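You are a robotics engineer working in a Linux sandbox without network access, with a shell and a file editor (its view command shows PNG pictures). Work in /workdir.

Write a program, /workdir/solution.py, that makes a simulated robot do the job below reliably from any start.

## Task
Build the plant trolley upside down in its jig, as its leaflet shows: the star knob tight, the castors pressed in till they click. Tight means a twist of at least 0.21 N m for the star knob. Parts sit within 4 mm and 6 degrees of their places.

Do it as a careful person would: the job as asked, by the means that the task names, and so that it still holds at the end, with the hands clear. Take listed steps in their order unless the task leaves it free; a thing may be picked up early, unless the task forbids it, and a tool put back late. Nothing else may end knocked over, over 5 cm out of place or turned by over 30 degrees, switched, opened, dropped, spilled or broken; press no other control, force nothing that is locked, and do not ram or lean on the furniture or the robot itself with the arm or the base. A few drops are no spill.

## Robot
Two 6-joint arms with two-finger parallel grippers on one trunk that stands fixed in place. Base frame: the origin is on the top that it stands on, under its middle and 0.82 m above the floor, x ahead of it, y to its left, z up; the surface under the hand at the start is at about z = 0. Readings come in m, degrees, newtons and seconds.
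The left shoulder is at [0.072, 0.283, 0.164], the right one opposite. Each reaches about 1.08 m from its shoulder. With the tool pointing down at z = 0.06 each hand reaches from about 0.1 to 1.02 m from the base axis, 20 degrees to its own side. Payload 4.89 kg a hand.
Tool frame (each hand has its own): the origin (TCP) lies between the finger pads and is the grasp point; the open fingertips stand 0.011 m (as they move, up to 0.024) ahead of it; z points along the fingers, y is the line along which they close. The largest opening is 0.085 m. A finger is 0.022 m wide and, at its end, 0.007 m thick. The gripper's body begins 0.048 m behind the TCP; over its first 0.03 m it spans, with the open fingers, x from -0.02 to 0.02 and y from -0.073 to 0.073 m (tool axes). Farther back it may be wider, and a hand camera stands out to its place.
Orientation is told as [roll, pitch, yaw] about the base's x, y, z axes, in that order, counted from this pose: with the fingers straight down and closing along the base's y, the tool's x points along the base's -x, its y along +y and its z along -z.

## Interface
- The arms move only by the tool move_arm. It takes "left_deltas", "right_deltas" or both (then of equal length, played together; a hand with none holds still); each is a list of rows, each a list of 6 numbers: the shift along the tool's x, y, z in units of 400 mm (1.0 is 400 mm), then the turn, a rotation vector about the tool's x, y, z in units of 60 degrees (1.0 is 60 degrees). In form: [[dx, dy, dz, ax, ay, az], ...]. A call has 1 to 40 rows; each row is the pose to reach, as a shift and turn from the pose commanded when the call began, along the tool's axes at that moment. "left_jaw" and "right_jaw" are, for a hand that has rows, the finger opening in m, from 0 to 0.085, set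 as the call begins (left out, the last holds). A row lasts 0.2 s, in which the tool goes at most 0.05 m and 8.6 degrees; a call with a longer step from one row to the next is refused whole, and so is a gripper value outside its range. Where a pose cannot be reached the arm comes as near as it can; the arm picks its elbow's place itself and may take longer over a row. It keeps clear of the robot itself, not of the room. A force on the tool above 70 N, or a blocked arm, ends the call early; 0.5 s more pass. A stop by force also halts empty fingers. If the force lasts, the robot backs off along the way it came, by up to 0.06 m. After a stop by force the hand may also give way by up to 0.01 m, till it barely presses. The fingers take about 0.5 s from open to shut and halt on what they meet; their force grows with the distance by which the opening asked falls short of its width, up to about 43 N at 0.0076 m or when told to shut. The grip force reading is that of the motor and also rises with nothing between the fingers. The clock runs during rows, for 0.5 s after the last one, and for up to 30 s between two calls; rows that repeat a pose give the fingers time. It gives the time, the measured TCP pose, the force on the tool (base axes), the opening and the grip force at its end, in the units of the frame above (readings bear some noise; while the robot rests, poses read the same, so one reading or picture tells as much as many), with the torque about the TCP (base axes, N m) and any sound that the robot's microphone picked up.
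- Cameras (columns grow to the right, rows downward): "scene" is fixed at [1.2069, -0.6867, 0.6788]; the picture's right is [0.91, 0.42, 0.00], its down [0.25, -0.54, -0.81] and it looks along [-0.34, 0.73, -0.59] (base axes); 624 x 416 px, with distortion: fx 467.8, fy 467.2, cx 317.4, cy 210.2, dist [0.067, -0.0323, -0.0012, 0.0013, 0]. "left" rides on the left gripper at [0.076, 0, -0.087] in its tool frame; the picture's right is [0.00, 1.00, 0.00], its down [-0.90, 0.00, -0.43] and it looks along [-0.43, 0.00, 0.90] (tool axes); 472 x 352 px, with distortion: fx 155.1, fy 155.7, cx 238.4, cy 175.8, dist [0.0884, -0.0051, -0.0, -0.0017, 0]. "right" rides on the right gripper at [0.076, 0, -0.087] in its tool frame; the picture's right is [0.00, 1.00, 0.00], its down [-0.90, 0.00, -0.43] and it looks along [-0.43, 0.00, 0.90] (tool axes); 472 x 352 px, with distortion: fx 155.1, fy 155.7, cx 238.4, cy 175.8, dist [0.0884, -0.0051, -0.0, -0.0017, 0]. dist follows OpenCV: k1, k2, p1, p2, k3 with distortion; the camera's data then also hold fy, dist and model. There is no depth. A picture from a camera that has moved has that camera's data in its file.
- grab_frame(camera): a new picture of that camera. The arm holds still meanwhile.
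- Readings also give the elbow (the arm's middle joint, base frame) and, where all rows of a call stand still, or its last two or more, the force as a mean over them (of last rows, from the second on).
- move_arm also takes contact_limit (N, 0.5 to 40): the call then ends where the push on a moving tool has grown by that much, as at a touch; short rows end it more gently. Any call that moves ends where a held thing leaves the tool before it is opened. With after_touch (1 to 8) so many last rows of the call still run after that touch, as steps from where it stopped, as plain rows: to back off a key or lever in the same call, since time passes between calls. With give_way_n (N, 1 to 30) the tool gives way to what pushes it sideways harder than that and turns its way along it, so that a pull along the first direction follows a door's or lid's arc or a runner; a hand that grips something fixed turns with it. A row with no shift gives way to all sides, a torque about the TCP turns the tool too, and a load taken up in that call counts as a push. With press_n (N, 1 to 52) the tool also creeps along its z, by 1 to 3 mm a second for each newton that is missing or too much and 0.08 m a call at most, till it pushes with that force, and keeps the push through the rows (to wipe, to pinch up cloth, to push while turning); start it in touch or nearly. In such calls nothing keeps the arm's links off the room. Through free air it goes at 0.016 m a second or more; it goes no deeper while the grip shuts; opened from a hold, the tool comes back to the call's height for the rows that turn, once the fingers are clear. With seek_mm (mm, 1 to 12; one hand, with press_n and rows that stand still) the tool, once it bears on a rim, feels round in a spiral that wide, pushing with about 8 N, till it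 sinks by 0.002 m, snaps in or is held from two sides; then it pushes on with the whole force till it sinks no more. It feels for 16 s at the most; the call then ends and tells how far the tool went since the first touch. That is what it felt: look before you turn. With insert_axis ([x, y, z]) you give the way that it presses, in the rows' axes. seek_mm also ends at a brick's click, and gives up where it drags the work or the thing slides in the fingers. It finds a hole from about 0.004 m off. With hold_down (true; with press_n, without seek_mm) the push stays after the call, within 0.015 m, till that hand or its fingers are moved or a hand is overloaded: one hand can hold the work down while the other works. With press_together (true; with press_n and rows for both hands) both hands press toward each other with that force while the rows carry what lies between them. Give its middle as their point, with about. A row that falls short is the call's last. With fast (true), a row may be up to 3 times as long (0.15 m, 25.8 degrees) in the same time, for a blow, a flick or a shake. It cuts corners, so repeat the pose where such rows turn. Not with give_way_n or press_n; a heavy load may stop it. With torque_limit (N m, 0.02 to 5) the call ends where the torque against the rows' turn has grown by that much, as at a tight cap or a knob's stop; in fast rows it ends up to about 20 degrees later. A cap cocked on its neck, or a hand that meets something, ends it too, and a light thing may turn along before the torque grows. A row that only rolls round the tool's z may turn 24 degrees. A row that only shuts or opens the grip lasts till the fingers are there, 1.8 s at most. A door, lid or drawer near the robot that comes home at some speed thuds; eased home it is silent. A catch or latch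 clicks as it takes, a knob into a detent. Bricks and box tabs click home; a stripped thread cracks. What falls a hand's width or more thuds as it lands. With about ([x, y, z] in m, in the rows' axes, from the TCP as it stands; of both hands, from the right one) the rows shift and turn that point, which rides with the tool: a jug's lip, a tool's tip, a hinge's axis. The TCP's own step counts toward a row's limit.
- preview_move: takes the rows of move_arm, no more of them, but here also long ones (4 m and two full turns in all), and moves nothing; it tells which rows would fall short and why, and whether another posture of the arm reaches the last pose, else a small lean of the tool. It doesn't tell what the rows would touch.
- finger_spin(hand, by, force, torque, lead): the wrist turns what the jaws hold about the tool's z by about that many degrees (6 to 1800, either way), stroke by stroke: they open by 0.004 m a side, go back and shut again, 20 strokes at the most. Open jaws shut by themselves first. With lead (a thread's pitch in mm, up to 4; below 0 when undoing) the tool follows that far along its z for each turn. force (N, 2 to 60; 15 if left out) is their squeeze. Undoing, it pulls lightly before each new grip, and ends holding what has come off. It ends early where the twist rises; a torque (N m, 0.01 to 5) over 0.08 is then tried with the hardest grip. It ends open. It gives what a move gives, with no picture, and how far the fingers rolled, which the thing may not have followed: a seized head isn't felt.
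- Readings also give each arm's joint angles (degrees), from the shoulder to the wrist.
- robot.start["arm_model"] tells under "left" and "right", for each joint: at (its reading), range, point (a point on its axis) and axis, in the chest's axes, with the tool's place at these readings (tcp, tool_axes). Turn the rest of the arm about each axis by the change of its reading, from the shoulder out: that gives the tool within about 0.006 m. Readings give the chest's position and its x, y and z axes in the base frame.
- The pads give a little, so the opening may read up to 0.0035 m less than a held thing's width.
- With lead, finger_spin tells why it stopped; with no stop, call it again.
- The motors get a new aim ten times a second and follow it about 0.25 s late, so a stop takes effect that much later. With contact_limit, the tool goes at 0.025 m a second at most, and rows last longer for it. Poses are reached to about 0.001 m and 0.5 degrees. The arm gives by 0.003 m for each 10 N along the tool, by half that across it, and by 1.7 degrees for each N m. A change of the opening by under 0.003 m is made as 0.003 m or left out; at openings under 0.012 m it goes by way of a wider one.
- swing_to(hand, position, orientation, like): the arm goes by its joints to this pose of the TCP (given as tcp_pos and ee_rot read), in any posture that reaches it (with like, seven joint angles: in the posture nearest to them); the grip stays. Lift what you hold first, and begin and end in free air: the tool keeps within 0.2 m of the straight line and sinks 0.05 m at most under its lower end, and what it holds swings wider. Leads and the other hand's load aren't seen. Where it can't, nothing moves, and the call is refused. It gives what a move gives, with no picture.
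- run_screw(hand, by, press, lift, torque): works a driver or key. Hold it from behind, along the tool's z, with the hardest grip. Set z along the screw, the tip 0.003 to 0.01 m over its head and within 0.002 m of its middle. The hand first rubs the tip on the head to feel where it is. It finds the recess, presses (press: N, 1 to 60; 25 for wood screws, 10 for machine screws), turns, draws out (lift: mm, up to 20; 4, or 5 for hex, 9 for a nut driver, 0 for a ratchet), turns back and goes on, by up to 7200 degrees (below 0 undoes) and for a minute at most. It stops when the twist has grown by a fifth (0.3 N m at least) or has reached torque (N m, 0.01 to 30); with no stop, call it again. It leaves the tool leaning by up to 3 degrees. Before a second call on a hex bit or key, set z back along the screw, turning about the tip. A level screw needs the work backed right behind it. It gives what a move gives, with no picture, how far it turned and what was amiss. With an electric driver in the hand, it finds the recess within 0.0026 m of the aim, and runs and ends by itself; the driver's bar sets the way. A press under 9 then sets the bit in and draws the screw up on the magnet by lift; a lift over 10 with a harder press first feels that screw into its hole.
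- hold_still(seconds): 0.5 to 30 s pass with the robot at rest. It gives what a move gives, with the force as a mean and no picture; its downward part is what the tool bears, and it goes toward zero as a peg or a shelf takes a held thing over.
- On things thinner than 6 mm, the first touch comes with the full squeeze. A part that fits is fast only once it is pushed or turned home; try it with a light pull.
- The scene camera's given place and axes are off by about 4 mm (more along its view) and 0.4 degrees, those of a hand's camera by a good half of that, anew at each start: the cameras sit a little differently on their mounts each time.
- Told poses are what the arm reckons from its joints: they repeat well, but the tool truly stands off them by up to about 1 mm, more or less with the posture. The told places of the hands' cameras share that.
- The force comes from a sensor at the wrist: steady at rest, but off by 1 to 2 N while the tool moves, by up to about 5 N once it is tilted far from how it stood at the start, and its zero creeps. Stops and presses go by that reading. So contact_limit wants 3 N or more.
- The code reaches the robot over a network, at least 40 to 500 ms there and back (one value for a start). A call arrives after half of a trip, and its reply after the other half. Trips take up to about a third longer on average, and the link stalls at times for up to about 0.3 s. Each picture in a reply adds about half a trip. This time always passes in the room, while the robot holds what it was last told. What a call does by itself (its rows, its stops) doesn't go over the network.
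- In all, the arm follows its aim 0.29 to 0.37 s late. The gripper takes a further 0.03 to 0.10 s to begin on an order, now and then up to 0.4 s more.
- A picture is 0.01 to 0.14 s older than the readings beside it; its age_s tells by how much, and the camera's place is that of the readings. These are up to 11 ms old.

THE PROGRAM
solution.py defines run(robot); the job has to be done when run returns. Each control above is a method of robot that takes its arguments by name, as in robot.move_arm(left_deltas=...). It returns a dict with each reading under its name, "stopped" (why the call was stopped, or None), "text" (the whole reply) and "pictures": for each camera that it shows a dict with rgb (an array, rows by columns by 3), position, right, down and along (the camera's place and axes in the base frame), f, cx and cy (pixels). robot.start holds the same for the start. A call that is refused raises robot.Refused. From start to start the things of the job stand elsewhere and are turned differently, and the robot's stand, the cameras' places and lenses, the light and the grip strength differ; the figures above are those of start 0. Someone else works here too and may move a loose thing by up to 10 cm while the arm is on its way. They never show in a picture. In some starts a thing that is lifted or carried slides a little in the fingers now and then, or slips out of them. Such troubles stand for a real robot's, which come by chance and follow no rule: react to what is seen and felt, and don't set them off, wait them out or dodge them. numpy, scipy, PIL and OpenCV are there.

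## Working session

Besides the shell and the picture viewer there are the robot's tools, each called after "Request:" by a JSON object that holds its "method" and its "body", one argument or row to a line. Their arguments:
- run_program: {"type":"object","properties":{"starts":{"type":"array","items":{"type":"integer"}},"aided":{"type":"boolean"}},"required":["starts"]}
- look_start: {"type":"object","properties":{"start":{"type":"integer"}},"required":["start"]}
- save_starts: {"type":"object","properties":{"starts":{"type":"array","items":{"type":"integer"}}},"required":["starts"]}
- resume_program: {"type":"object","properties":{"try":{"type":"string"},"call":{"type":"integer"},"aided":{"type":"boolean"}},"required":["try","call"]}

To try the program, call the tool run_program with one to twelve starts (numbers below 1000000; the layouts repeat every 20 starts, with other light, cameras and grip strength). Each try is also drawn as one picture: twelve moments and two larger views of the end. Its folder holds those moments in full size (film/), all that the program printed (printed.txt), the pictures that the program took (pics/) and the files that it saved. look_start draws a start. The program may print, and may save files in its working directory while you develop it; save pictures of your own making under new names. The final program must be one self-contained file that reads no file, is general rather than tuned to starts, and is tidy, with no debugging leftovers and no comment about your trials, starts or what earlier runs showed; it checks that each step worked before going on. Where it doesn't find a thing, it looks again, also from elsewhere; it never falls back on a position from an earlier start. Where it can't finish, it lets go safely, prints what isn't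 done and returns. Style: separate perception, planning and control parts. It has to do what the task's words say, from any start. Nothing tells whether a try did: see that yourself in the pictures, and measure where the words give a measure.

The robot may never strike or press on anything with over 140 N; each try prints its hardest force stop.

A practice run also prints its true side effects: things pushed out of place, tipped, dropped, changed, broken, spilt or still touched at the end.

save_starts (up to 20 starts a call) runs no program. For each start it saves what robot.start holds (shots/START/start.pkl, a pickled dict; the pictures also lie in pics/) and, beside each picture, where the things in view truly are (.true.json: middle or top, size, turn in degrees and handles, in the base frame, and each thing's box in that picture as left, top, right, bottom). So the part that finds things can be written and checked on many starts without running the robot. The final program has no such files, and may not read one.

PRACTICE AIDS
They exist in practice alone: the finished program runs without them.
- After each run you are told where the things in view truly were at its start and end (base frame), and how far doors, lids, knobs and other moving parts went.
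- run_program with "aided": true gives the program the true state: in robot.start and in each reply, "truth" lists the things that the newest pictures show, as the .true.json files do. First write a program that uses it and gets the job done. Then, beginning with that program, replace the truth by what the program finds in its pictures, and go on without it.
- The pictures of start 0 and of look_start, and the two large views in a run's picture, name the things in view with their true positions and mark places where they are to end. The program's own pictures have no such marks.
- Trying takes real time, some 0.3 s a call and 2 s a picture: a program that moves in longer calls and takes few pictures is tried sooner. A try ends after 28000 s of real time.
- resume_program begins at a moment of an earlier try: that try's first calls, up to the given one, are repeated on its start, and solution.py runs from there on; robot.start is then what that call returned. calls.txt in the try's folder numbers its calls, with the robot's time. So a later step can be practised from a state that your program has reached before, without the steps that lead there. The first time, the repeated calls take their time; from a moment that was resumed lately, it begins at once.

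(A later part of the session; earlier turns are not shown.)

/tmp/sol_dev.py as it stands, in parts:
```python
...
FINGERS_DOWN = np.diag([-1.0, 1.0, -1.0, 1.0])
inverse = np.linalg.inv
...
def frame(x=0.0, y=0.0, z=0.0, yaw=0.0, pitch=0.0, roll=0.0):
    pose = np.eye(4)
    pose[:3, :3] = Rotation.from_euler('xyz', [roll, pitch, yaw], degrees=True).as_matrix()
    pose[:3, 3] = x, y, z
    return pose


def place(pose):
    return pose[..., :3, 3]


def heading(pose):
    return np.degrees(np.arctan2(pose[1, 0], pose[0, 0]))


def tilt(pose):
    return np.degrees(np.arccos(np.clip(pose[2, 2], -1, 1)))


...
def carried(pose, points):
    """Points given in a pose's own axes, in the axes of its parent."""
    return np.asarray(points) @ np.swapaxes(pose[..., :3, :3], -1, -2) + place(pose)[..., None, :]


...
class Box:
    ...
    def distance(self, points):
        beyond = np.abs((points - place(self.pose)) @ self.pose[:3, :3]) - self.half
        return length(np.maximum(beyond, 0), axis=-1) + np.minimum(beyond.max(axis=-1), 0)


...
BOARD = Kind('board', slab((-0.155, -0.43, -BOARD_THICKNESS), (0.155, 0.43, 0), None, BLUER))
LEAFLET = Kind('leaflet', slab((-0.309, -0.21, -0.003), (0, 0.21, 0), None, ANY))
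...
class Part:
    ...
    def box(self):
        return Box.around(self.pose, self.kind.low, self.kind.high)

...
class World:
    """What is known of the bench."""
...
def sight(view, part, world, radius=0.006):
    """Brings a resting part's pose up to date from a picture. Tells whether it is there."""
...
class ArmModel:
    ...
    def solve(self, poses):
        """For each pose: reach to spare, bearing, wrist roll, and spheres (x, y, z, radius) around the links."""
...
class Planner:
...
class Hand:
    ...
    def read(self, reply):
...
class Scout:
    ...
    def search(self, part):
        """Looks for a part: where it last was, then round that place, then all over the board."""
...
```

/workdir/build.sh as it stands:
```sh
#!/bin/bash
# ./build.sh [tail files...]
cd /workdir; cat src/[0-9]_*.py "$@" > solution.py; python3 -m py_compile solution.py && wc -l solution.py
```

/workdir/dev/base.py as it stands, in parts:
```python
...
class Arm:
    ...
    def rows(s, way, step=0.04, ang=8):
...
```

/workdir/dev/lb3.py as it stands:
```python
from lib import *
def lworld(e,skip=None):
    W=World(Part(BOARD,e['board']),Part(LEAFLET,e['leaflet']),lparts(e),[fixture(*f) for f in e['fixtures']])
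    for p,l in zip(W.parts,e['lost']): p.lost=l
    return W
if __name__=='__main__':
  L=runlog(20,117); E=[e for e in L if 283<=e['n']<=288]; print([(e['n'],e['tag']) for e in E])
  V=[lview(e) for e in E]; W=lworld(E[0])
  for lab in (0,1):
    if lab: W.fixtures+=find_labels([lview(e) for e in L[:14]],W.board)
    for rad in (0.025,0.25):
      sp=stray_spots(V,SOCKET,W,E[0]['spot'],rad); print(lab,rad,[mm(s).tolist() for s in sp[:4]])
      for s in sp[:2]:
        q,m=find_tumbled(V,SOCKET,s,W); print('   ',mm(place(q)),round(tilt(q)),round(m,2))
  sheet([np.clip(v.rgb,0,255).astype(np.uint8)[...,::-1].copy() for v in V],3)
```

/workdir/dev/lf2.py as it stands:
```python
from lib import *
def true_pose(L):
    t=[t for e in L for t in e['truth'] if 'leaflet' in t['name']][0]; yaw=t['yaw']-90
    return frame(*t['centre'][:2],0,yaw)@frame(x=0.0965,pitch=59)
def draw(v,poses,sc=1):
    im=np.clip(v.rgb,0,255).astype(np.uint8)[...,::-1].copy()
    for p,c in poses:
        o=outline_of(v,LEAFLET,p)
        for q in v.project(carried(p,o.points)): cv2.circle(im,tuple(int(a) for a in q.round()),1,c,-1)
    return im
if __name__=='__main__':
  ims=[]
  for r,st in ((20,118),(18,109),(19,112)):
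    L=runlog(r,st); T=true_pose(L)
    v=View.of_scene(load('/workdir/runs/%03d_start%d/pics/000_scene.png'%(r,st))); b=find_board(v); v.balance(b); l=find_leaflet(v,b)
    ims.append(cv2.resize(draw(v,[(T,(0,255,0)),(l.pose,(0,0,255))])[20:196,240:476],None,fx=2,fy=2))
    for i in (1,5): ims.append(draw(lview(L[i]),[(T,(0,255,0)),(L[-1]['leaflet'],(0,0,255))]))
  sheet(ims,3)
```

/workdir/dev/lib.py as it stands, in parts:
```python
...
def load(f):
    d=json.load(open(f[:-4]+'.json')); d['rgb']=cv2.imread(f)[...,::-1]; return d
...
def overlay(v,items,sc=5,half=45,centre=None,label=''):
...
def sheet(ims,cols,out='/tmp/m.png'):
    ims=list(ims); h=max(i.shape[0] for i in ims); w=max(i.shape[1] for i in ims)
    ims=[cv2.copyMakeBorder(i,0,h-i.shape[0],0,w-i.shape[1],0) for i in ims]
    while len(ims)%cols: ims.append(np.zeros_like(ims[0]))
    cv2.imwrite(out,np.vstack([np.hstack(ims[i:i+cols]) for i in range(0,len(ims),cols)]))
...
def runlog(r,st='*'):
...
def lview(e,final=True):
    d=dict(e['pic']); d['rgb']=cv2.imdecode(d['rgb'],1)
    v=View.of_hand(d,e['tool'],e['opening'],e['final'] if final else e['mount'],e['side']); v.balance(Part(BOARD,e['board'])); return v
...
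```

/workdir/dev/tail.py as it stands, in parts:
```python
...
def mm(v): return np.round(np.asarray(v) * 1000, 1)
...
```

```bash
cat /tmp/sv0.txt /tmp/sv1.txt; tail -28 /tmp/reg.txt
```

```text
14 100 0 cross  0.00 | washer 0.00 | star k 0.00 | end gu 0.00 | socket 0.00 | castor 0.00 0s
14 102 0 cross  0.00 | washer 0.00 | star k 0.00 | end gu 0.00 | socket 0.00 | castor 0.00 0s
15 104 0 cross  0.00 | washer 0.00 | star k 0.00 | end gu 0.00 | socket 0.00 | castor 0.00 0s
17 106 14 cross  1.00 | washer 0.92 BAD[(0.55, [0.99, 0.1])] | star k 0.87 | end gu 0.86 | socket 0.85 BAD[(0.69, [0.98, 0.04])] | castor 0.78 81s
18 108 14 cross  0.99 | washer 0.93 BAD[(0.52, [0.99, 0.01])] | star k 0.86 | end gu 0.87 | socket 0.91 BAD[(0.66, [0.98, 0.09])] | castor 0.77 81s
18 110 14 cross  0.92 | washer 0.93 BAD[(0.5, [0.98, 0.12])] | star k 0.89 | end gu 0.80 | socket 0.86 BAD[(0.66, [0.98, 0.08])] | castor 0.76 79s
19 112 14 cross  0.99 | washer 0.93 BAD[(0.55, [0.71, -0.45])] | star k 0.87 | end gu 0.91 | socket 0.87 BAD[(0.64, [0.98, 0.11])] | castor 0.62 76s
19 114 14 cross  0.96 | washer 0.93 BAD[(0.51, [0.98, 0.01])] | star k 0.85 | end gu 0.89 | socket 0.87 BAD[(0.68, [0.98, 0.11])] | castor 0.70 79s
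20 117 14 cross  0.96 | washer 0.88 BAD[(0.56, [0.98, 0.1])] | star k 0.87 | end gu 0.76 | socket 0.85 BAD[(0.69, [0.98, 0.1])] | castor 0.78 77s
20 119 14 cross  0.99 | washer 0.93 BAD[(0.61, [0.98, 0.1])] | star k 0.88 | end gu 0.85 | socket 0.87 BAD[(0.71, [0.98, 0.07])] | castor 0.75 80s
14 101 0 cross  0.00 | washer 0.00 | star k 0.00 | end gu 0.00 | socket 0.00 | castor 0.00 0s
14 103 0 cross  0.00 | washer 0.00 | star k 0.00 | end gu 0.00 | socket 0.00 | castor 0.00 0s
17 105 14 cross  0.97 | washer 0.93 BAD[(0.58, [0.99, 0.06])] | star k 0.87 | end gu 0.84 | socket 0.79 BAD[(0.65, [0.98, 0.05])] | castor 0.74 81s
18 107 14 cross  0.95 | washer 0.93 BAD[(0.54, [0.98, 0.1])] | star k 0.89 | end gu 0.83 | socket 0.81 BAD[(0.7, [0.98, 0.04])] | castor 0.75 81s
18 109 14 cross  0.95 | washer 0.91 BAD[(0.53, [0.98, 0.11])] | star k 0.85 | end gu 0.80 | socket 0.86 BAD[(0.66, [0.98, 0.04])] | castor 0.82 78s
19 111 14 cross  0.97 | washer 0.93 BAD[(0.56, [0.98, 0.1])] | star k 0.86 | end gu 0.80 | socket 0.86 BAD[(0.72, [0.98, 0.04])] | castor 0.76 80s
19 113 14 cross  0.96 | washer 0.93 BAD[(0.55, [0.99, 0.01])] | star k 0.87 | end gu 0.83 | socket 0.79 BAD[(0.66, [0.98, 0.05])] | castor 0.80 83s
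19 116 14 cross  0.95 | washer 0.93 BAD[(0.53, [0.98, 0.12])] | star k 0.82 | end gu 0.75 | socket 0.87 BAD[(0.64, [0.98, 0.09])] | castor 0.73 82s
20 118 14 cross  0.95 | washer 0.93 BAD[(0.52, [0.99, 0.11])] | star k 0.88 | end gu 0.92 | socket 0.87 BAD[(0.65, [0.98, 0.05])] | castor 0.65 78s
20 120 14 cross  0.93 | washer 0.93 BAD[(0.54, [0.99, 0.11])] | star k 0.83 | end gu 0.86 | socket 0.81 BAD[(0.63, [0.98, 0.08])] | castor 0.66 72s
finish cross beam    n 15 match min 0.79 mean 0.97  err mean 0.78 max 1.5
finish end guard     n 68 match min 0.90 mean 0.99  err mean 0.60 max 1.9
finish socket        n 53 match min 0.92 mean 1.00  err mean 0.54 max 1.2
finish star knob     n 15 match min 0.99 mean 1.00  err mean 1.19 max 1.7
finish washer        n 15 match min 0.79 mean 0.93  err mean 0.52 max 0.9
held castor          n 75 match min 0.33 mean 0.77  err mean 1.15 max 4.1
held cross beam      n 21 match min 0.67 mean 0.87  err mean 0.66 max 1.5
held end guard       n 112 match min 0.43 mean 0.74  err mean 0.72 max 2.2
held socket          n 97 match min 0.00 mean 0.80  err mean 0.90 max 10.5
held star knob       n 24 match min 0.24 mean 0.55  err mean 1.39 max 2.3
held washer          n 19 match min 0.71 mean 0.83  err mean 0.80 max 1.8
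pick castor          n 79 match min 0.65 mean 0.85  err mean 0.60 max 1.5
pick cross beam      n 29 match min 0.54 mean 0.92  err mean 0.72 max 5.5
pick end guard       n 136 match min 0.84 mean 0.99  err mean 0.51 max 1.5
pick socket          n 96 match min 0.00 mean 0.97  err mean 0.55 max 2.6
pick star knob       n 32 match min 0.63 mean 0.95  err mean 1.02 max 2.0
pick washer          n 26 match min 0.72 mean 0.91  err mean 0.41 max 1.1
put castor           n  7 match min 0.69 mean 0.82  err mean 0.72 max 1.2
put cross beam       n  5 match min 0.98 mean 1.00  err mean 0.82 max 1.5
put end guard        n 12 match min 0.99 mean 0.99  err mean 0.59 max 1.2
put socket           n 11 match min 0.95 mean 1.00  err mean 0.36 max 0.9
put star knob        n  3 match min 0.98 mean 0.99  err mean 1.44 max 1.9
put washer           n  3 match min 0.92 mean 0.95  err mean 0.42 max 0.5
seat cross beam      n 42 match min 0.79 mean 0.90  err mean 0.66 max 2.3
seat end guard       n 78 match min 0.94 mean 1.00  err mean 0.47 max 1.6
seat socket          n 70 match min 0.00 mean 0.96  err mean 0.56 max 2.3
seat studded beam    n 76 match min 0.68 mean 0.90  err mean 0.69 max 2.3
14/100:80 held star knob 0.52 1.2; 14/101:323 held castor 0.33 2.3; 14/103:77 held star knob 0.47 2.2; 17/105:160 held end guard 0.65 2.2; 17/105:438 held castor 0.74 2.6; 17/106:184 held end guard 0.51 0.7; 18/107:336 held castor 0.41 1.7; 18/107:338 held castor 0.88 3.4; 18/107:349 held castor 0.85 4.1; 18/107:390 seat socket 0.00 0.2; 18/109:297 held socket 0.48 0.4; 18/109:333 held castor 0.46 1.9; 18/109:337 held castor 0.82 2.4; 18/109:449 seat socket 0.00 1.0; 18/110:83 held star knob 0.50 1.5; 19/111:201 held star knob 0.51 0.8; 19/111:222 held star knob 0.35 1.3; 19/111:268 held star knob 0.61 2.3; 19/111:283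 held star knob 0.48 1.1; 19/111:524 held socket 0.15 0.4; 19/112:77 pick cross beam 0.54 5.5; 19/112:184 held star knob 0.54 1.8; 19/112:206 held star knob 0.46 1.7; 19/112:228 held star knob 0.36 1.3; 19/112:426 pick socket 0.00 0.6; 19/112:434 held socket 0.00 0.4; 19/112:470 held socket 0.17 10.5; 19/112:486 pick socket 0.90 2.6; 19/112:494 held socket 0.78 3.7; 19/112:605 held castor 0.53 0.5; 19/113:209 held star knob 0.43 2.2; 19/113:384 held end guard 0.48 1.7; 19/113:495 held socket 0.41 1.3; 19/113:601 held castor 0.54 1.0; 19/113:601 seat socket 0.00 2.3; 19/116:292 held end guard 0.43 1.4; 19/116:418 held socket 0.00 0.9; 20/117:130 held star knob 0.24 1.4; 20/120:94 seat studded beam 0.87 2.3; 20/120:382 seat cross beam 1.00 2.3
```

```bash
cd /workdir/dev; cat > s16.py <<'E'
from lb3 import *
ims=[]
for r,st,n in ((18,107,390),(18,109,449),(19,113,601)):
    L=runlog(r,st); e=[e for e in L if e['n']==n][0]; W=lworld(e); v=lview(e)
    ld=W.parts[e['load'][0]]; ld.pose=e['tool']@e['load'][1]; b=W.parts[e['seat'][0]]
    print(r,st,n,e['tag'],e['side'],mm(place(b.pose)),round(heading(e['seat'][1])), 'lean',round(180-tilt(e['tool'])),sight(v,b,W,0.004))
    ims.append(overlay(v,[(b.kind,b.pose),(ld.kind,ld.pose)],sc=3,half=70))
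sheet(ims,3)
E
python3 s16.py; grep -n "^\[39[0-2] \|^\[38[0-9] " ../runs/018_start107/log.txt | cut -c1-220; grep -h "left its seat" ../runs/020_*/printed.txt
```

```text
18 107 390 put left [737.7  88.9  45. ] 30 lean 60 False
18 109 449 put right [740.2  88.   45. ] 90 lean 60 False
19 113 601 put right [854.4 -26.9  45. ] 60 lean 60 False
163:[382 1004] sight castor True 0.86 moved [0.7 0.7 0. ] -1.9 true-est [ 0.7 -0.2 -0.1] dyaw 2 dtilt 0
164:[387 1012] gripped 0.71 shift [-0.2 -0.2  0. ] true-est [ 0.7 -0.5 -0.2] dyaw 2 dtilt 0
165:[387 1012] gripped w 0.04
166:[390 1018] held castor  nom 0.66 best 0.83 shift [-0.  -0.1 -0. ] turn [-0. -0.  0.] true-est [ 0.2 -0.3  1.3] dyaw 1 dtilt 2
167:[390 1018] sight socket False 0.00 moved [0. 0. 0.] 0.0 true-est [ 0.3  0.1 -0. ] dyaw 0 dtilt -0
Trying again: the end guard has left its seat.
Trying again: the end guard has left its seat.
Trying again: the end guard has left its seat.
Trying again: the end guard has left its seat.
Trying again: the end guard has left its seat.
```

View /tmp/m.png

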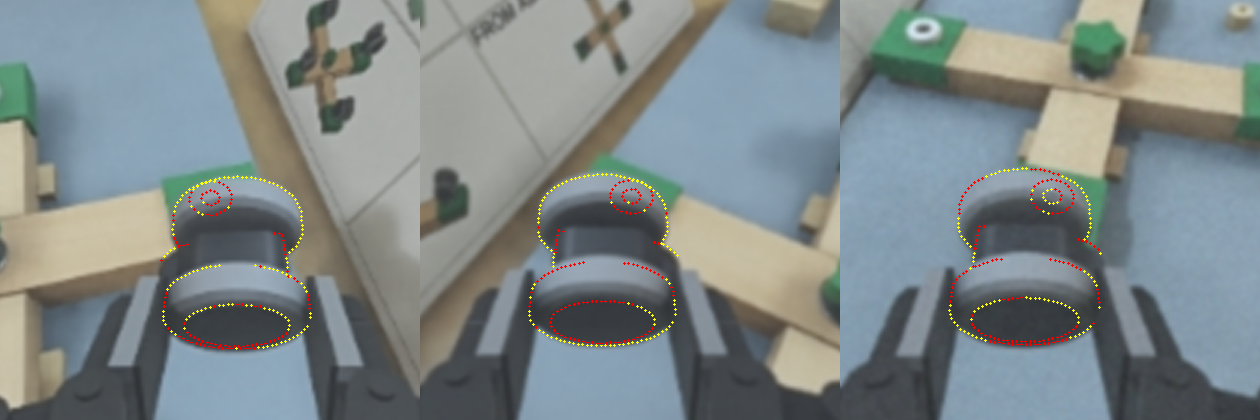

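```bash
cd /workdir; ./build.sh dev/tail.py
```

```text
2079 solution.py
```

Request:
{"method": "run_program", "body": {
  "starts": [121,122,123,124,125,126],
  "aided": true
}}

```text
start 121: the program ran to its end; ended at 856 s after 376 calls; force stops 0; side effects: none; picture: runs/021_start121/film.png
truly, at the start (base frame, m): cross beam middle [0.855, -0.125, 0.024], turned 180.0 degrees; wide washer middle [0.95, 0.2, 0.026], turned 90.0 degrees; end guard middle [0.926, -0.295, 0.021], turned 180.0 degrees; castor socket middle [0.955, 0.305, 0.027], turned 90.0 degrees; end guard middle [0.93, -0.204, 0.021], turned 90.0 degrees; castor socket middle [0.955, 0.365, 0.027], turned 90.0 degrees; end guard middle [0.82, -0.299, 0.021], turned -90.0 degrees; castor socket middle [0.955, 0.425, 0.027], turned 90.0 degrees; end guard middle [0.816, -0.207, 0.021], turned 180.0 degrees; castor socket middle [0.955, 0.485, 0.027], turned 90.0 degrees; star knob middle [0.76, 0.2, 0.023], turned 90.0 degrees; twin castor middle [0.755, 0.354, 0.049], turned 90.0 degrees; twin castor middle [0.755, 0.469, 0.049], turned 90.0 degrees; twin castor middle [0.84, 0.354, 0.049], turned 90.0 degrees; twin castor middle [0.84, 0.469, 0.049], turned 90.0 degrees; trolley leaflet middle [0.579, 0.136, 0.133], turned 88.0 degrees
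truly, at the end (base frame, m): cross beam middle [0.855, 0.089, 0.024], turned -180.0 degrees; wide washer middle [0.855, 0.089, 0.037], turned 69.0 degrees; end guard middle [0.856, -0.031, 0.03], turned -90.0 degrees; castor socket middle [0.856, -0.028, 0.032], turned 73.0 degrees; end guard middle [0.735, 0.088, 0.03], turned -180.0 degrees; castor socket middle [0.855, 0.205, 0.032], turned 72.0 degrees; end guard middle [0.856, 0.209, 0.03], turned 90.0 degrees; castor socket middle [0.971, 0.09, 0.032], turned 81.0 degrees; end guard middle [0.975, 0.089, 0.03], turned 0.0 degrees; castor socket middle [0.74, 0.089, 0.032], turned 62.0 degrees; star knob middle [0.856, 0.089, 0.049], turned 71.0 degrees; twin castor middle [0.726, 0.089, 0.059], turned -180.0 degrees; twin castor middle [0.958, 0.089, 0.059], turned -179.0 degrees; twin castor middle [0.856, -0.014, 0.059], turned 91.0 degrees; twin castor middle [0.855, 0.218, 0.059], turned 90.0 degrees; shelf pin middle [0.667, -0.415, 0.005], turned 31.0 degrees
truly, parts that move: island left top drawer slides from 0 (shut) to 351 (open) mm: 0 at the start, 0 to 0 on the way, 0 at the end; island right top drawer slides from 0 (shut) to 351 (open) mm: 0 at the start, 0 to 0 on the way, 0 at the end
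[286 718] held castor SLID nom 0.58 best 0.86 shift [-4.5  0.2  6.5] turn [-0.  -4.6  0. ] true-est [ 1.2 -0.4  2.3] dyaw 1 dtilt 0
Trying again: the castor slid in the fingers.
[286 718] == target 0 ('seat', '[969.3  90.9  45. ] yaw -180 tilt 0')
The trolley is built.
[376 856] real 1491 s, cpu 134 s

start 122: the program ran to its end; ended at 944 s after 380 calls; force stops 0; side effects: none; picture: runs/021_start122/film.png
truly, at the start (base frame, m): cross beam middle [0.855, -0.125, 0.024], turned 180.0 degrees; wide washer middle [0.95, 0.2, 0.026], turned 90.0 degrees; end guard middle [0.926, -0.295, 0.021], turned 180.0 degrees; castor socket middle [0.955, 0.305, 0.027], turned 90.0 degrees; end guard middle [0.93, -0.204, 0.021], turned 90.0 degrees; castor socket middle [0.955, 0.365, 0.027], turned 90.0 degrees; end guard middle [0.82, -0.299, 0.021], turned -90.0 degrees; castor socket middle [0.955, 0.425, 0.027], turned 90.0 degrees; end guard middle [0.816, -0.207, 0.021], turned 180.0 degrees; castor socket middle [0.955, 0.485, 0.027], turned 90.0 degrees; star knob middle [0.76, 0.2, 0.023], turned 90.0 degrees; twin castor middle [0.755, 0.354, 0.049], turned 90.0 degrees; twin castor middle [0.755, 0.469, 0.049], turned 90.0 degrees; twin castor middle [0.84, 0.354, 0.049], turned 90.0 degrees; twin castor middle [0.84, 0.469, 0.049], turned 90.0 degrees; trolley leaflet middle [0.581, 0.071, 0.133], turned 89.0 degrees
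truly, at the end (base frame, m): cross beam middle [0.856, 0.089, 0.024], turned -180.0 degrees; wide washer middle [0.855, 0.089, 0.037], turned 66.0 degrees; end guard middle [0.856, -0.031, 0.03], turned -90.0 degrees; castor socket middle [0.972, 0.089, 0.032], turned 67.0 degrees; end guard middle [0.736, 0.088, 0.03], turned -180.0 degrees; castor socket middle [0.856, -0.027, 0.032], turned 74.0 degrees; end guard middle [0.856, 0.208, 0.03], turned 90.0 degrees; castor socket middle [0.856, 0.204, 0.032], turned 72.0 degrees; end guard middle [0.976, 0.089, 0.03], turned 0.0 degrees; castor socket middle [0.74, 0.088, 0.032], turned 54.0 degrees; star knob middle [0.856, 0.089, 0.049], turned 64.0 degrees; twin castor middle [0.727, 0.088, 0.059], turned -179.0 degrees; twin castor middle [0.959, 0.089, 0.059], turned -179.0 degrees; twin castor middle [0.856, -0.014, 0.059], turned 91.0 degrees; twin castor middle [0.856, 0.218, 0.059], turned 91.0 degrees; shelf pin middle [0.667, -0.415, 0.005], turned 31.0 degrees
truly, parts that move: island left top drawer slides from 0 (shut) to 351 (open) mm: 0 at the start, 0 to 0 on the way, 0 at the end; island right top drawer slides from 0 (shut) to 351 (open) mm: 0 at the start, 0 to 0 on the way, 0 at the end
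The trolley is built.
[380 944] real 1630 s, cpu 138 s

start 123: the program ran to its end; ended at 1206 s after 448 calls; force stops 1, the hardest at 70 N; side effects: none; picture: runs/021_start123/film.png
truly, at the start (base frame, m): cross beam middle [0.855, -0.125, 0.024], turned 180.0 degrees; wide washer middle [0.95, 0.2, 0.026], turned 90.0 degrees; end guard middle [0.926, -0.295, 0.021], turned 180.0 degrees; castor socket middle [0.955, 0.305, 0.027], turned 90.0 degrees; end guard middle [0.93, -0.204, 0.021], turned 90.0 degrees; castor socket middle [0.955, 0.365, 0.027], turned 90.0 degrees; end guard middle [0.82, -0.299, 0.021], turned -90.0 degrees; castor socket middle [0.955, 0.425, 0.027], turned 90.0 degrees; end guard middle [0.816, -0.207, 0.021], turned 180.0 degrees; castor socket middle [0.955, 0.485, 0.027], turned 90.0 degrees; star knob middle [0.76, 0.2, 0.023], turned 90.0 degrees; twin castor middle [0.755, 0.354, 0.049], turned 90.0 degrees; twin castor middle [0.755, 0.469, 0.049], turned 90.0 degrees; twin castor middle [0.84, 0.354, 0.049], turned 90.0 degrees; twin castor middle [0.84, 0.469, 0.049], turned 90.0 degrees; trolley leaflet middle [0.587, 0.108, 0.133], turned 88.0 degrees
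truly, at the end (base frame, m): cross beam middle [0.855, 0.089, 0.024], turned -179.0 degrees; wide washer middle [0.855, 0.089, 0.037], turned 76.0 degrees; end guard middle [0.856, -0.031, 0.03], turned -90.0 degrees; castor socket middle [0.972, 0.09, 0.032], turned 79.0 degrees; end guard middle [0.736, 0.088, 0.03], turned -179.0 degrees; castor socket middle [0.856, -0.027, 0.032], turned 72.0 degrees; end guard middle [0.856, 0.208, 0.03], turned 90.0 degrees; castor socket middle [0.855, 0.205, 0.032], turned 72.0 degrees; end guard middle [0.975, 0.09, 0.03], turned 1.0 degrees; castor socket middle [0.74, 0.088, 0.032], turned 55.0 degrees; star knob middle [0.856, 0.089, 0.049], turned 73.0 degrees; twin castor middle [0.726, 0.088, 0.059], turned -179.0 degrees; twin castor middle [0.958, 0.09, 0.059], turned -179.0 degrees; twin castor middle [0.856, -0.014, 0.059], turned 89.0 degrees; twin castor middle [0.855, 0.218, 0.059], turned 91.0 degrees; shelf pin middle [0.667, -0.415, 0.005], turned 31.0 degrees
truly, parts that move: island left top drawer slides from 0 (shut) to 351 (open) mm: 0 at the start, 0 to 0 on the way, 0 at the end; island right top drawer slides from 0 (shut) to 351 (open) mm: 0 at the start, 0 to 0 on the way, 0 at the end
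]
[142 536]    ! move_arm ['stopped in row 3 (left hand): the held thing left the tool; the commanded pose is now the measured one']
Trying again: the end guard slipped out.
[143 538] study end guard [749.7  10.6  66. ]
[150 554] tumbled end guard at [754.7  18.2  27.3] -> [757.   26.2  30. ] yaw -102 tilt 0 match 0.95 true-est [0.8 0.5 0. ] dyaw 0 dtilt 0
[150 554] searched end guard True [757.   26.2  30. ] yaw -102 tilt 0 true-est [0.8 0.5 0. ] dyaw 0 dtilt 0 [([0.757, 0.023, 0.021], -102.0, 0)]
[184 653]    ! move_arm ['stopped in row 6 (right hand): the held thing left the tool; the commanded pose is now the measured one']
Trying again: the end guard slipped out.
[191 669] study end guard [ 787.6 -173.8   27.3]
[198 687] tumbled end guard at [ 787.6 -176.8   27.3] -> [ 789.2 -168.4   30. ] yaw -102 tilt 0 match 0.98 true-est [-0.4  0.1  0. ] dyaw 0 dtilt 0
[198 687] searched end guard True [ 789.2 -168.4   30. ] yaw -102 tilt 0 true-est [-0.4  0.1  0. ] dyaw 0 dtilt 0 [([0.788, -0.172, 0.021], -102.0, 0)]
[198 687] == plan end guard left [ 789.2 -168.4   30. ] yaw -102 tilt 0 cost 23.5 plain lean 30 -> seat [854.8 207.2  39. ] yaw 90 tilt 0 0s
[203 707]    ! move_arm ['the left forearm leant on something, up to 10 N']
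[204 709]    ! move_arm ['the left forearm leant on something, up to 11 N']
[205 710]    ! move_arm ['the left forearm leant on something, up to 11 N']
[207 713]    ! move_arm ['the left forearm leant on something, up to 10 N']
[290 871]    ! move_arm ['stopped in row 7 (left hand): the force on the tool passed its limit at 70 N (the readings are from after the stop); the commanded pose is now the measured one']
[340 964] held castor SLID nom 0.35 best 0.87 shift [-6.9 -0.1 22.8] turn [-0.1  0.7  0. ] true-est [ 0.7 -0.3  1.1] dyaw 0 dtilt 1
Trying again: the castor slid in the fingers.
[340 964] == target 0 ('seat', '[969.9  91.5  45. ] yaw -179 tilt 0')
[415 1099] held castor SLID nom 0.38 best 0.85 shift [-1.2  0.2 18.5] turn [ 0.1 10.2  0. ] true-est [-0.  -2.   1.5] dyaw -0 dtilt 1
Trying again: the castor slid in the fingers.
[415 1099] == target 0 None
[418 1120] study castor [856.1  40.3  65.1]
[424 1132] tumbled castor at [853.8  48.1  49. ] -> [856.3  24.3  52.7] yaw 90 tilt 54 match 0.74 true-est [-0.1 -0.7 -0.8] dyaw 0 dtilt -3
[424 1132] searched castor True [856.3  24.3  52.7] yaw 90 tilt 54 true-est [-0.1 -0.7 -0.8] dyaw 0 dtilt -3 [([0.856, 0.042, 0.049], 90.0, 51)]
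The trolley is built.
[448 1206] real 2078 s, cpu 293 s

start 124: the program ran to its end; ended at 958 s after 389 calls; force stops 0; side effects: none; picture: runs/021_start124/film.png
truly, at the start (base frame, m): cross beam middle [0.855, -0.125, 0.024], turned 180.0 degrees; wide washer middle [0.95, 0.2, 0.026], turned 90.0 degrees; end guard middle [0.926, -0.295, 0.021], turned 180.0 degrees; castor socket middle [0.955, 0.305, 0.027], turned 90.0 degrees; end guard middle [0.93, -0.204, 0.021], turned 90.0 degrees; castor socket middle [0.955, 0.365, 0.027], turned 90.0 degrees; end guard middle [0.82, -0.299, 0.021], turned -90.0 degrees; castor socket middle [0.955, 0.425, 0.027], turned 90.0 degrees; end guard middle [0.816, -0.207, 0.021], turned 180.0 degrees; castor socket middle [0.955, 0.485, 0.027], turned 90.0 degrees; star knob middle [0.76, 0.2, 0.023], turned 90.0 degrees; twin castor middle [0.755, 0.354, 0.049], turned 90.0 degrees; twin castor middle [0.755, 0.469, 0.049], turned 90.0 degrees; twin castor middle [0.84, 0.354, 0.049], turned 90.0 degrees; twin castor middle [0.84, 0.469, 0.049], turned 90.0 degrees; trolley leaflet middle [0.591, 0.123, 0.133], turned 91.0 degrees
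truly, at the end (base frame, m): cross beam middle [0.856, 0.089, 0.024], turned -180.0 degrees; wide washer middle [0.856, 0.09, 0.037], turned 79.0 degrees; end guard middle [0.856, -0.03, 0.03], turned -90.0 degrees; castor socket middle [0.856, -0.026, 0.032], turned 74.0 degrees; end guard middle [0.736, 0.089, 0.03], turned -180.0 degrees; castor socket middle [0.856, 0.205, 0.032], turned 77.0 degrees; end guard middle [0.856, 0.209, 0.03], turned 90.0 degrees; castor socket middle [0.972, 0.09, 0.032], turned 74.0 degrees; end guard middle [0.975, 0.089, 0.03], turned 0.0 degrees; castor socket middle [0.74, 0.089, 0.032], turned 54.0 degrees; star knob middle [0.856, 0.089, 0.049], turned 71.0 degrees; twin castor middle [0.726, 0.089, 0.059], turned -179.0 degrees; twin castor middle [0.856, 0.219, 0.059], turned 91.0 degrees; twin castor middle [0.856, -0.013, 0.059], turned 90.0 degrees; twin castor middle [0.958, 0.09, 0.059], turned -179.0 degrees; shelf pin middle [0.667, -0.415, 0.005], turned 31.0 degrees
truly, parts that move: island left top drawer slides from 0 (shut) to 351 (open) mm: 0 at the start, 0 to 0 on the way, 0 at the end; island right top drawer slides from 0 (shut) to 351 (open) mm: 0 at the start, 0 to 0 on the way, 0 at the end
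[60 173]    ! move_arm ['stopped in row 2 (left hand): the held thing left the tool; the commanded pose is now the measured one']
Trying again: the fingers missed the washer.
[63 177] study washer [949.8 199.2  25.5]
[69 189] tumbled washer at [952.8 197.5  21. ] -> [950.1 198.9  27. ] yaw 91 tilt 0 match 0.92 true-est [-0.1  1.1  0.5] dyaw 0 dtilt -0
[69 189] searched washer True [950.1 198.9  27. ] yaw 91 tilt 0 true-est [-0.1  1.1  0.5] dyaw 0 dtilt -0 [([0.95, 0.2, 0.026], 90.0, 0)]
The trolley is built.
[389 957] real 1585 s, cpu 138 s

start 125: the program ran to its end; ended at 909 s after 392 calls; force stops 0; side effects: none; picture: runs/021_start125/film.png
truly, at the start (base frame, m): cross beam middle [0.855, -0.125, 0.024], turned -180.0 degrees; wide washer middle [0.95, 0.2, 0.026], turned 90.0 degrees; end guard middle [0.926, -0.295, 0.021], turned 180.0 degrees; castor socket middle [0.955, 0.305, 0.027], turned 90.0 degrees; end guard middle [0.93, -0.203, 0.021], turned 90.0 degrees; castor socket middle [0.955, 0.365, 0.027], turned 90.0 degrees; end guard middle [0.82, -0.299, 0.021], turned -90.0 degrees; castor socket middle [0.955, 0.425, 0.027], turned 90.0 degrees; end guard middle [0.816, -0.207, 0.021], turned 180.0 degrees; castor socket middle [0.955, 0.485, 0.027], turned 90.0 degrees; star knob middle [0.76, 0.2, 0.023], turned 90.0 degrees; twin castor middle [0.755, 0.354, 0.049], turned 90.0 degrees; twin castor middle [0.755, 0.469, 0.049], turned 90.0 degrees; twin castor middle [0.84, 0.354, 0.049], turned 90.0 degrees; twin castor middle [0.84, 0.469, 0.049], turned 90.0 degrees; battery pack middle [0.395, 0.486, 0.027], turned -178.0 degrees
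truly, at the end (base frame, m): cross beam middle [0.856, 0.09, 0.024], turned 180.0 degrees; wide washer middle [0.856, 0.089, 0.037], turned 70.0 degrees; end guard middle [0.855, -0.031, 0.03], turned -90.0 degrees; castor socket middle [0.855, -0.027, 0.032], turned 72.0 degrees; end guard middle [0.736, 0.09, 0.03], turned 180.0 degrees; castor socket middle [0.857, 0.205, 0.032], turned 72.0 degrees; end guard middle [0.856, 0.209, 0.03], turned 90.0 degrees; castor socket middle [0.972, 0.089, 0.032], turned 71.0 degrees; end guard middle [0.976, 0.089, 0.03], turned 0.0 degrees; castor socket middle [0.739, 0.09, 0.032], turned 61.0 degrees; star knob middle [0.856, 0.089, 0.049], turned 65.0 degrees; twin castor middle [0.855, -0.013, 0.059], turned 89.0 degrees; twin castor middle [0.856, 0.219, 0.059], turned 89.0 degrees; twin castor middle [0.726, 0.09, 0.059], turned -180.0 degrees; twin castor middle [0.958, 0.089, 0.059], turned -180.0 degrees; shelf pin middle [0.667, -0.415, 0.005], turned 31.0 degrees
truly, parts that move: island left top drawer slides from 0 (shut) to 351 (open) mm: 0 at the start, 0 to 0 on the way, 0 at the end; island right top drawer slides from 0 (shut) to 351 (open) mm: 0 at the start, 0 to 0 on the way, 0 at the end
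Trying again: the end guard did not go in.
[169 544] == target 1 ('seat', '[854.3 206.7  39. ] yaw 91 tilt 0')
[171 546] held end guard SLID nom 0.44 best 0.86 shift [-0.9  0.1  3.9] turn [-0.   5.1  0. ] true-est [ 0.7 -1.   0.1] dyaw 0 dtilt 3
Trying again: the end guard slid in the fingers.
[172 548] == target 1 ('seat', '[854.3 206.7  39. ] yaw 91 tilt 0')
The trolley is built.
[392 908] real 1631 s, cpu 135 s

start 126: the program ran to its end; ended at 822 s after 388 calls; force stops 0; side effects: none; picture: runs/021_start126/film.png
truly, at the start (base frame, m): cross beam middle [0.855, -0.125, 0.024], turned 180.0 degrees; wide washer middle [0.95, 0.2, 0.026], turned 90.0 degrees; end guard middle [0.926, -0.295, 0.021], turned 180.0 degrees; castor socket middle [0.955, 0.305, 0.027], turned 90.0 degrees; end guard middle [0.93, -0.204, 0.021], turned 90.0 degrees; castor socket middle [0.955, 0.365, 0.027], turned 90.0 degrees; end guard middle [0.82, -0.299, 0.021], turned -90.0 degrees; castor socket middle [0.955, 0.425, 0.027], turned 90.0 degrees; end guard middle [0.816, -0.207, 0.021], turned 180.0 degrees; castor socket middle [0.955, 0.485, 0.027], turned 90.0 degrees; star knob middle [0.76, 0.2, 0.023], turned 90.0 degrees; twin castor middle [0.755, 0.354, 0.049], turned 90.0 degrees; twin castor middle [0.755, 0.469, 0.049], turned 90.0 degrees; twin castor middle [0.84, 0.354, 0.049], turned 90.0 degrees; twin castor middle [0.84, 0.469, 0.049], turned 90.0 degrees; trolley leaflet middle [0.576, 0.08, 0.133], turned 89.0 degrees
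truly, at the end (base frame, m): cross beam middle [0.856, 0.089, 0.024], turned -179.0 degrees; wide washer middle [0.856, 0.089, 0.037], turned 68.0 degrees; end guard middle [0.856, -0.031, 0.03], turned -90.0 degrees; castor socket middle [0.856, -0.027, 0.032], turned 72.0 degrees; end guard middle [0.736, 0.088, 0.03], turned -180.0 degrees; castor socket middle [0.972, 0.09, 0.032], turned 74.0 degrees; end guard middle [0.856, 0.209, 0.03], turned 90.0 degrees; castor socket middle [0.856, 0.205, 0.032], turned 68.0 degrees; end guard middle [0.976, 0.09, 0.03], turned 0.0 degrees; castor socket middle [0.74, 0.088, 0.032], turned 55.0 degrees; star knob middle [0.856, 0.089, 0.049], turned 61.0 degrees; twin castor middle [0.726, 0.088, 0.059], turned -179.0 degrees; twin castor middle [0.958, 0.09, 0.059], turned -180.0 degrees; twin castor middle [0.856, -0.014, 0.059], turned 91.0 degrees; twin castor middle [0.856, 0.218, 0.059], turned 89.0 degrees; shelf pin middle [0.667, -0.415, 0.005], turned 31.0 degrees
truly, parts that move: island left top drawer slides from 0 (shut) to 351 (open) mm: 0 at the start, 0 to 0 on the way, 0 at the end; island right top drawer slides from 0 (shut) to 351 (open) mm: 0 at the start, 0 to 0 on the way, 0 at the end
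Trying again: the fingers missed the end guard.
[140 450] study end guard [ 819.8 -299.3   21. ]
[147 464] tumbled end guard at [ 817.6 -231.7   27.3] -> [ 821.1 -221.9   30. ] yaw -93 tilt 0 match 0.96 true-est [0.1 0.6 0. ] dyaw 0 dtilt 0
[147 464] searched end guard True [ 821.1 -221.9   30. ] yaw -93 tilt 0 true-est [0.1 0.6 0. ] dyaw 0 dtilt 0 [([0.821, -0.225, 0.021], -93.0, 0)]
[147 464] == plan end guard right [ 821.1 -221.9   30. ] yaw -93 tilt 0 cost 12.9 plain lean 0 -> stop [749.6  13.   30. ] yaw -90 tilt 0 8s
The trolley is built.
[388 822] real 1424 s, cpu 145 s
```

```bash
cd /workdir/runs/021_start123; grep -E "^(19[89]|20[0-9]|28[3-9]|29[0-4]) " trace.txt | cut -c1-260; grep -E "^\[(19[89]|20[0-9]|28[0-9]|29[0-4]) " log.txt | cut -c1-200; grep board log.txt; cat ../../dev/lean.py
```

```text
198 grab_frame {'camera': 'right'}
199 696.1 move_arm {'right_deltas': 14} [0.7594, -0.3, 0.2017] [0.3, 0.0, 0.0] F [0.2, -0.4, 0.0] T [0.03, 0.04, 0.0] w 0.0853 j7 -1.2 
200 701.5 move_arm {'left_deltas': 17, 'left_jaw': 0.065} [0.7943, -0.1472, 0.1254] [-0.4, -30.0, -102.1] F [0.7, -1.8, -1.8] T [0.14, 0.0, -0.08] w 0.0653 j7 -79.0 
201 grab_frame {'camera': 'left'}
202 704.9 move_arm {'left_deltas': 4} [0.793, -0.1484, 0.0633] [-0.4, -30.0, -102.1] F [1.1, -1.6, -1.2] T [0.16, 0.07, -0.12] w 0.0653 j7 -78.9 
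203 707.0 move_arm {'left_deltas': 5, 'contact_limit': 5.0} [0.7933, -0.1485, 0.0458] [-0.3, -30.0, -102.2] F [1.1, -2.2, -1.5] T [0.19, 0.06, -0.1] w 0.0653 j7 -78.9 ['the left forearm leant on something, up to 10 N']
204 708.9 move_arm {'left_deltas': 2, 'left_jaw': 0.049} [0.7935, -0.1486, 0.0456] [-0.2, -30.1, -102.2] F [1.3, -2.2, -1.4] T [0.2, 0.1, -0.11] w 0.0507 j7 -78.9 ['the left forearm leant on something, up to 11 N']
205 710.5 move_arm {'left_deltas': 2, 'left_jaw': 0.0} [0.7936, -0.1486, 0.0457] [-0.2, -30.1, -102.2] F [1.1, -2.3, -1.0] T [0.24, 0.1, -0.12] w 0.0507 j7 -78.9 ['the left forearm leant on something, up to 11 N']
206 grab_frame {'camera': 'left'}
207 712.9 move_arm {'left_deltas': 3} [0.7934, -0.1488, 0.089] [-0.2, -30.0, -102.2] F [1.4, -2.4, -1.9] T [0.23, 0.12, -0.14] w 0.0507 j7 -78.9 ['the left forearm leant on something, up to 10 N']
208 718.0 move_arm {'left_deltas': 20} [0.8304, 0.0412, 0.1492] [2.1, 3.2, 0.0] F [1.0, -0.4, 0.0] T [0.03, 0.12, 0.02] w 0.0507 j7 17.5 
209 722.5 move_arm {'left_deltas': 17} [0.855, 0.187, 0.1344] [0.1, -29.8, 90.0] F [0.4, 1.6, 0.7] T [-0.34, 0.08, 0.06] w 0.0507 j7 107.3 
283 859.4 move_arm {'left_deltas': 2, 'left_jaw': 0.0} [0.9546, 0.4254, 0.0565] [0.0, 4.0, 150.1] F [1.1, -0.3, 0.6] T [0.02, 0.15, 0.0] w 0.0229 j7 140.5 
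284 grab_frame {'camera': 'left'}
285 861.7 move_arm {'left_deltas': 3} [0.9543, 0.4256, 0.0989] [0.0, 3.9, 150.1] F [0.3, -0.3, -0.7] T [0.02, 0.02, 0.0] w 0.0229 j7 140.5 
286 864.8 move_arm {'left_deltas': 10} [0.8226, 0.237, 0.1287] [0.2, 4.2, 135.7] F [1.1, -0.5, -0.3] T [0.08, 0.13, 0.01] w 0.0229 j7 138.5 
287 grab_frame {'camera': 'left'}
288 867.3 move_arm {'left_deltas': 3} [0.8549, 0.2059, 0.0937] [-0.1, 4.0, 135.2] F [1.2, 0.0, -1.0] T [-0.02, 0.16, 0.0] w 0.0229 j7 140.3 
289 868.5 move_arm {'left_deltas': 1} [0.8549, 0.2058, 0.0855] [-0.2, 4.1, 135.3] F [0.7, -0.8, 0.1] T [0.09, 0.07, 0.02] w 0.0229 j7 140.3 
290 871.0 move_arm {'left_deltas': 7, 'contact_limit': 5.0} [0.8555, 0.2063, 0.0641] [0.0, 3.9, 135.3] F [4.3, -0.4, -0.8] T [0.04, 0.06, -0.03] w 0.0229 j7 140.3 ['stops so far: 1, the hardest at 70 N', 'stopped in row 7 (left hand): the force on the tool pas
291 872.6 move_arm {'left_deltas': 2, 'left_jaw': 0.036} [0.8552, 0.2059, 0.0632] [-0.2, 4.0, 135.2] F [1.1, -0.6, -0.2] T [0.06, 0.15, 0.01] w 0.0364 j7 140.3 ['stops so far: 1, the hardest at 70 N']
292 873.9 move_arm {'left_deltas': 1} [0.8552, 0.2061, 0.0836] [-0.2, 4.1, 135.2] F [1.1, -0.5, -0.6] T [0.06, 0.15, 0.01] w 0.0364 j7 140.3 ['stops so far: 1, the hardest at 70 N']
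293 875.4 move_arm {'left_deltas': 2} [0.8216, 0.2369, 0.1276] [-0.2, 4.1, 135.2] F [0.6, -0.1, -0.3] T [0.01, 0.07, -0.01] w 0.0364 j7 138.2 ['stops so far: 1, the hardest at 70 N']
294 grab_frame {'camera': 'left'}
[198 687] tumbled end guard at [ 787.6 -176.8   27.3] -> [ 789.2 -168.4   30. ] yaw -102 tilt 0 match 0.98 true-est [-0.4  0.1  0. ] dyaw 0 dtilt 0
[198 687] searched end guard True [ 789.2 -168.4   30. ] yaw -102 tilt 0 true-est [-0.4  0.1  0. ] dyaw 0 dtilt 0 [([0.788, -0.172, 0.021], -102.0, 0)]
[198 687] == plan end guard left [ 789.2 -168.4   30. ] yaw -102 tilt 0 cost 23.5 plain lean 30 -> seat [854.8 207.2  39. ] yaw 90 tilt 0 0s
[201 702] sight end guard True 1.00 moved [0.4 0.9 0. ] 0.2 true-est [-0.8 -0.8  0. ] dyaw 0 dtilt 0
[203 707]    ! move_arm ['the left forearm leant on something, up to 10 N']
[204 709]    ! move_arm ['the left forearm leant on something, up to 11 N']
[205 710]    ! move_arm ['the left forearm leant on something, up to 11 N']
[206 710] gripped 0.77 shift [-1.1  0.1  0.4] true-est [-0.7  0.4 -0.2] dyaw 0 dtilt -0
[206 710] gripped w 0.0507
[207 713]    ! move_arm ['the left forearm leant on something, up to 10 N']
[284 859] gripped 0.80 shift [-0.6  0.  -0.1] true-est [ 0.2 -0.1 -0. ] dyaw 0 dtilt -0
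[284 859] gripped w 0.0229
[287 865] held socket  nom 0.76 best 0.76 shift [-0.   0.1 -0. ] turn [-0. -0. -0.] true-est [ 0.3 -0.4 -0.2] dyaw 0 dtilt -0
[287 865] sight end guard True 1.00 moved [ 0.  -0.3  0. ] -0.2 true-est [ 0.5 -0.  -0. ] dyaw -0 dtilt -0
[290 871]    ! move_arm ['stopped in row 7 (left hand): the force on the tool passed its limit at 70 N (the readings are from after the stop); the commanded pose is now the measured one']
[290 871] lowered 2.6
[294 875] sight socket True 1.00 moved [0.5 0.3 0. ] -0.1 true-est [ 0.   0.2 -0. ] dyaw 0 dtilt -0
[294 875] == plan socket left [955.3 485.5  40. ] yaw -0 tilt 0 cost 2.8 plain lean 4 -> seat [738.9  87.3  45. ] yaw 121 tilt 0 1s
[58 173] board [854.8  90.1  12. ] leaflet [681.2 104.    0. ] -1.8
from lib import *
import re
start=pickle.load(open('/workdir/shots/0/start.pkl','rb'))
for r,st in eval(open('runs.txt').read())[4:]:
    L=runlog(r,st) if r>17 else pickle.load(open('/workdir/runs/%03d_start%d/log.pkl'%(r,st),'rb')); e=L[-1]
    f='/workdir/shots/%d/start.pkl'%(st%20)
    W=World(Part(BOARD,e['board']),Part(LEAFLET,e['leaflet'])); P=Planner(start,W); rows=[]
    for line in open('/workdir/runs/%03d_start%d/trace.txt'%(r,st)):
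        m=re.search(r'^(\d+) .*?\} \[(.*?)\] \[(.*?)\]',line)
        if not m: continue
        side='left' if 'left' in line.split('}')[0] else 'right'; p=eval(m[2]); ro,pi,ya=eval(m[3]); T=frame(*p,ya,pi,ro)@FINGERS_DOWN
        links=P.arms[side].solve(T[None])[3]; room=(W.leaflet.box.distance(links[...,:3])-links[...,3]).min()
        rows.append((round(room*1e3,1),int(m[1]),side[0],'LEANT'*('leant' in line),np.round(p,3).tolist(),round(180-tilt(T))))
    rows.sort(); print(r,st,'leaflet',mm(place(e['leaflet']))[:2],round(heading(e['leaflet']),1),[x[:4] for x in rows[:3]],rows[0][4:], 'leant:',[x[:2] for x in rows if x[3]])
```

```bash
cd /workdir/dev; python3 - <<'E'
s=open('runs.txt').read().strip(); open('runs.txt','w').write(s[:-1]+','+','.join('(21,%d)'%k for k in range(121,127))+']')
E
cat > lean2.py <<'E'
from lf2 import *
import re
start=pickle.load(open('/workdir/shots/0/start.pkl','rb'))
for r,st in eval(open('runs.txt').read())[7:]:
    L=runlog(r,st); e=L[-1]
    try: T0=true_pose(L)
    except IndexError: print(r,st,'no truth'); continue
    W=World(Part(BOARD,e['board']),Part(LEAFLET,T0)); P=Planner(start,W); rows=[]; est=Part(LEAFLET,e['leaflet'])
    for line in open('/workdir/runs/%03d_start%d/trace.txt'%(r,st)):
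        m=re.search(r'^(\d+) .*?\} \[(.*?)\] \[(.*?)\]',line)
        if not m: continue
        side='left' if 'left' in line.split('}')[0] else 'right'; p=eval(m[2]); ro,pi,ya=eval(m[3]); T=frame(*p,ya,pi,ro)@FINGERS_DOWN
        links=P.arms[side].solve(T[None])[3][0]; d=(W.leaflet.box.distance(links[...,:3])-links[...,3]); k=d.argmin()
        rows.append((round(d.min()*1e3,1),int(m[1]),side[0],int(k),round(1e3*(est.box.distance(links[...,:3])-links[...,3]).min(),1),'LEANT'*('leant' in line),mm(carried(inverse(T0),links[k:k+1,:3]))[0].tolist()))
    rows.sort(); print(r,st,'err',mm(place(e['leaflet'])-place(T0))[:2],round(heading(e['leaflet'])-heading(T0),1)); 
    for x in rows[:2]+[x for x in rows[2:] if x[5]][:3]: print('     ',*x)
E
python3 lean2.py
```

```text
18 107 err [-0.7 -1. ] 1.0
      13.9 124 l 8 15.2  [-344.9, 200.5, 38.8]
      15.5 126 l 8 16.8  [-347.5, 200.3, 38.6]
18 108 err [7.8 0.1] -0.1
      17.0 49 r 11 14.6  [-342.0, -214.4, 45.1]
      17.1 50 r 11 14.7  [-342.1, -214.6, 45.1]
18 109 err [16.8 11.6] 0.7
      13.9 154 l 9 10.6  [-341.8, 183.3, 41.5]
      15.9 155 l 9 12.6  [-345.4, 184.0, 41.1]
18 110 err [21.8  8.2] -0.3
      19.9 124 l 9 11.8  [-337.9, 222.5, 49.8]
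      20.7 125 l 9 12.8  [-339.8, 222.9, 49.4]
19 111 err [2.4 0.3] -0.3
      15.4 325 l 9 13.4  [-332.7, 224.4, 46.8]
      16.7 328 l 9 14.8  [-335.7, 224.8, 46.6]
19 112 err [-0.5 -2. ] 1.0
      14.0 284 l 9 17.1  [-330.9, 228.1, 44.7]
      16.0 285 l 9 19.7  [-335.7, 228.5, 44.4]
19 113 err [ 2.3 -0. ] 0.1
      -2.1 310 l 9 -2.1 LEANT [-339.8, 137.9, 20.4]
      -1.6 312 l 9 -1.6 LEANT [-340.1, 137.9, 20.8]
      -1.5 311 l 9 -1.6 LEANT [-340.2, 137.9, 20.8]
      2.7 313 l 9 2.7 LEANT [-343.9, 137.7, 23.0]
19 114 err [-7.  -7.4] 0.1
      10.9 187 l 9 18.0  [-334.5, 234.9, 34.9]
      11.7 188 l 9 18.7  [-335.9, 235.3, 34.8]
19 116 err [1.  7.3] -1.4
      13.0 215 l 8 11.0  [-351.3, 168.6, 30.2]
      14.7 216 l 9 12.7  [-338.3, 162.8, 45.0]
20 117 no truth
20 118 err [-20.5 -23.3] 2.3
      7.3 163 l 8 19.6 LEANT [-341.3, 198.7, 33.2]
      7.5 164 l 8 19.6 LEANT [-341.3, 198.7, 33.5]
      7.5 165 l 8 19.6 LEANT [-341.2, 198.6, 33.5]
      7.9 266 l 8 20.6 LEANT [-343.4, 199.2, 31.9]
      7.9 267 l 8 20.7 LEANT [-343.6, 199.1, 31.7]
20 119 err [-1.7 -3.7] 0.8
      8.8 139 l 9 10.3  [-339.9, 161.7, 36.4]
      9.8 141 l 9 11.2  [-341.5, 161.9, 36.4]
20 120 err [-0. -0.] 1.6
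      8.6 135 l 9 11.0  [-332.9, 215.6, 40.7]
      10.9 136 l 9 14.2  [-337.9, 215.7, 40.3]
21 121 err [-2.3  0.3] 0.4
      10.1 125 l 9 11.0  [-335.5, 159.3, 41.3]
      12.0 126 l 9 13.3  [-339.2, 159.6, 41.0]
21 122 err [-2.9  2.5] 0.4
      12.4 125 l 9 14.0  [-335.2, 226.4, 41.1]
      14.1 126 l 9 15.4  [-338.7, 226.4, 40.9]
21 123 err [-2.3 -0.7] 0.2
      1.1 204 l 10 2.2 LEANT [-331.0, 107.8, 33.4]
      1.1 205 l 10 2.1 LEANT [-331.0, 107.8, 33.5]
      1.2 203 l 10 2.2 LEANT [-331.1, 107.6, 33.6]
      22.1 207 l 10 22.8 LEANT [-352.9, 108.7, 42.5]
21 124 err [-1.4  1.3] 0.2
      8.5 139 l 9 9.3  [-337.6, 173.1, 37.9]
      10.1 141 l 9 10.8  [-340.7, 173.0, 37.4]
21 125 err [-2.   0.1] 0.5
      10.3 126 l 9 11.0  [-345.9, 167.0, 32.6]
      12.8 128 l 9 13.3  [-349.6, 166.3, 32.1]
21 126 err [-1.5 -0.6] 0.0
      12.8 124 l 8 13.2  [-349.6, 221.9, 29.9]
      14.1 125 l 9 15.0  [-336.0, 217.0, 45.2]
```

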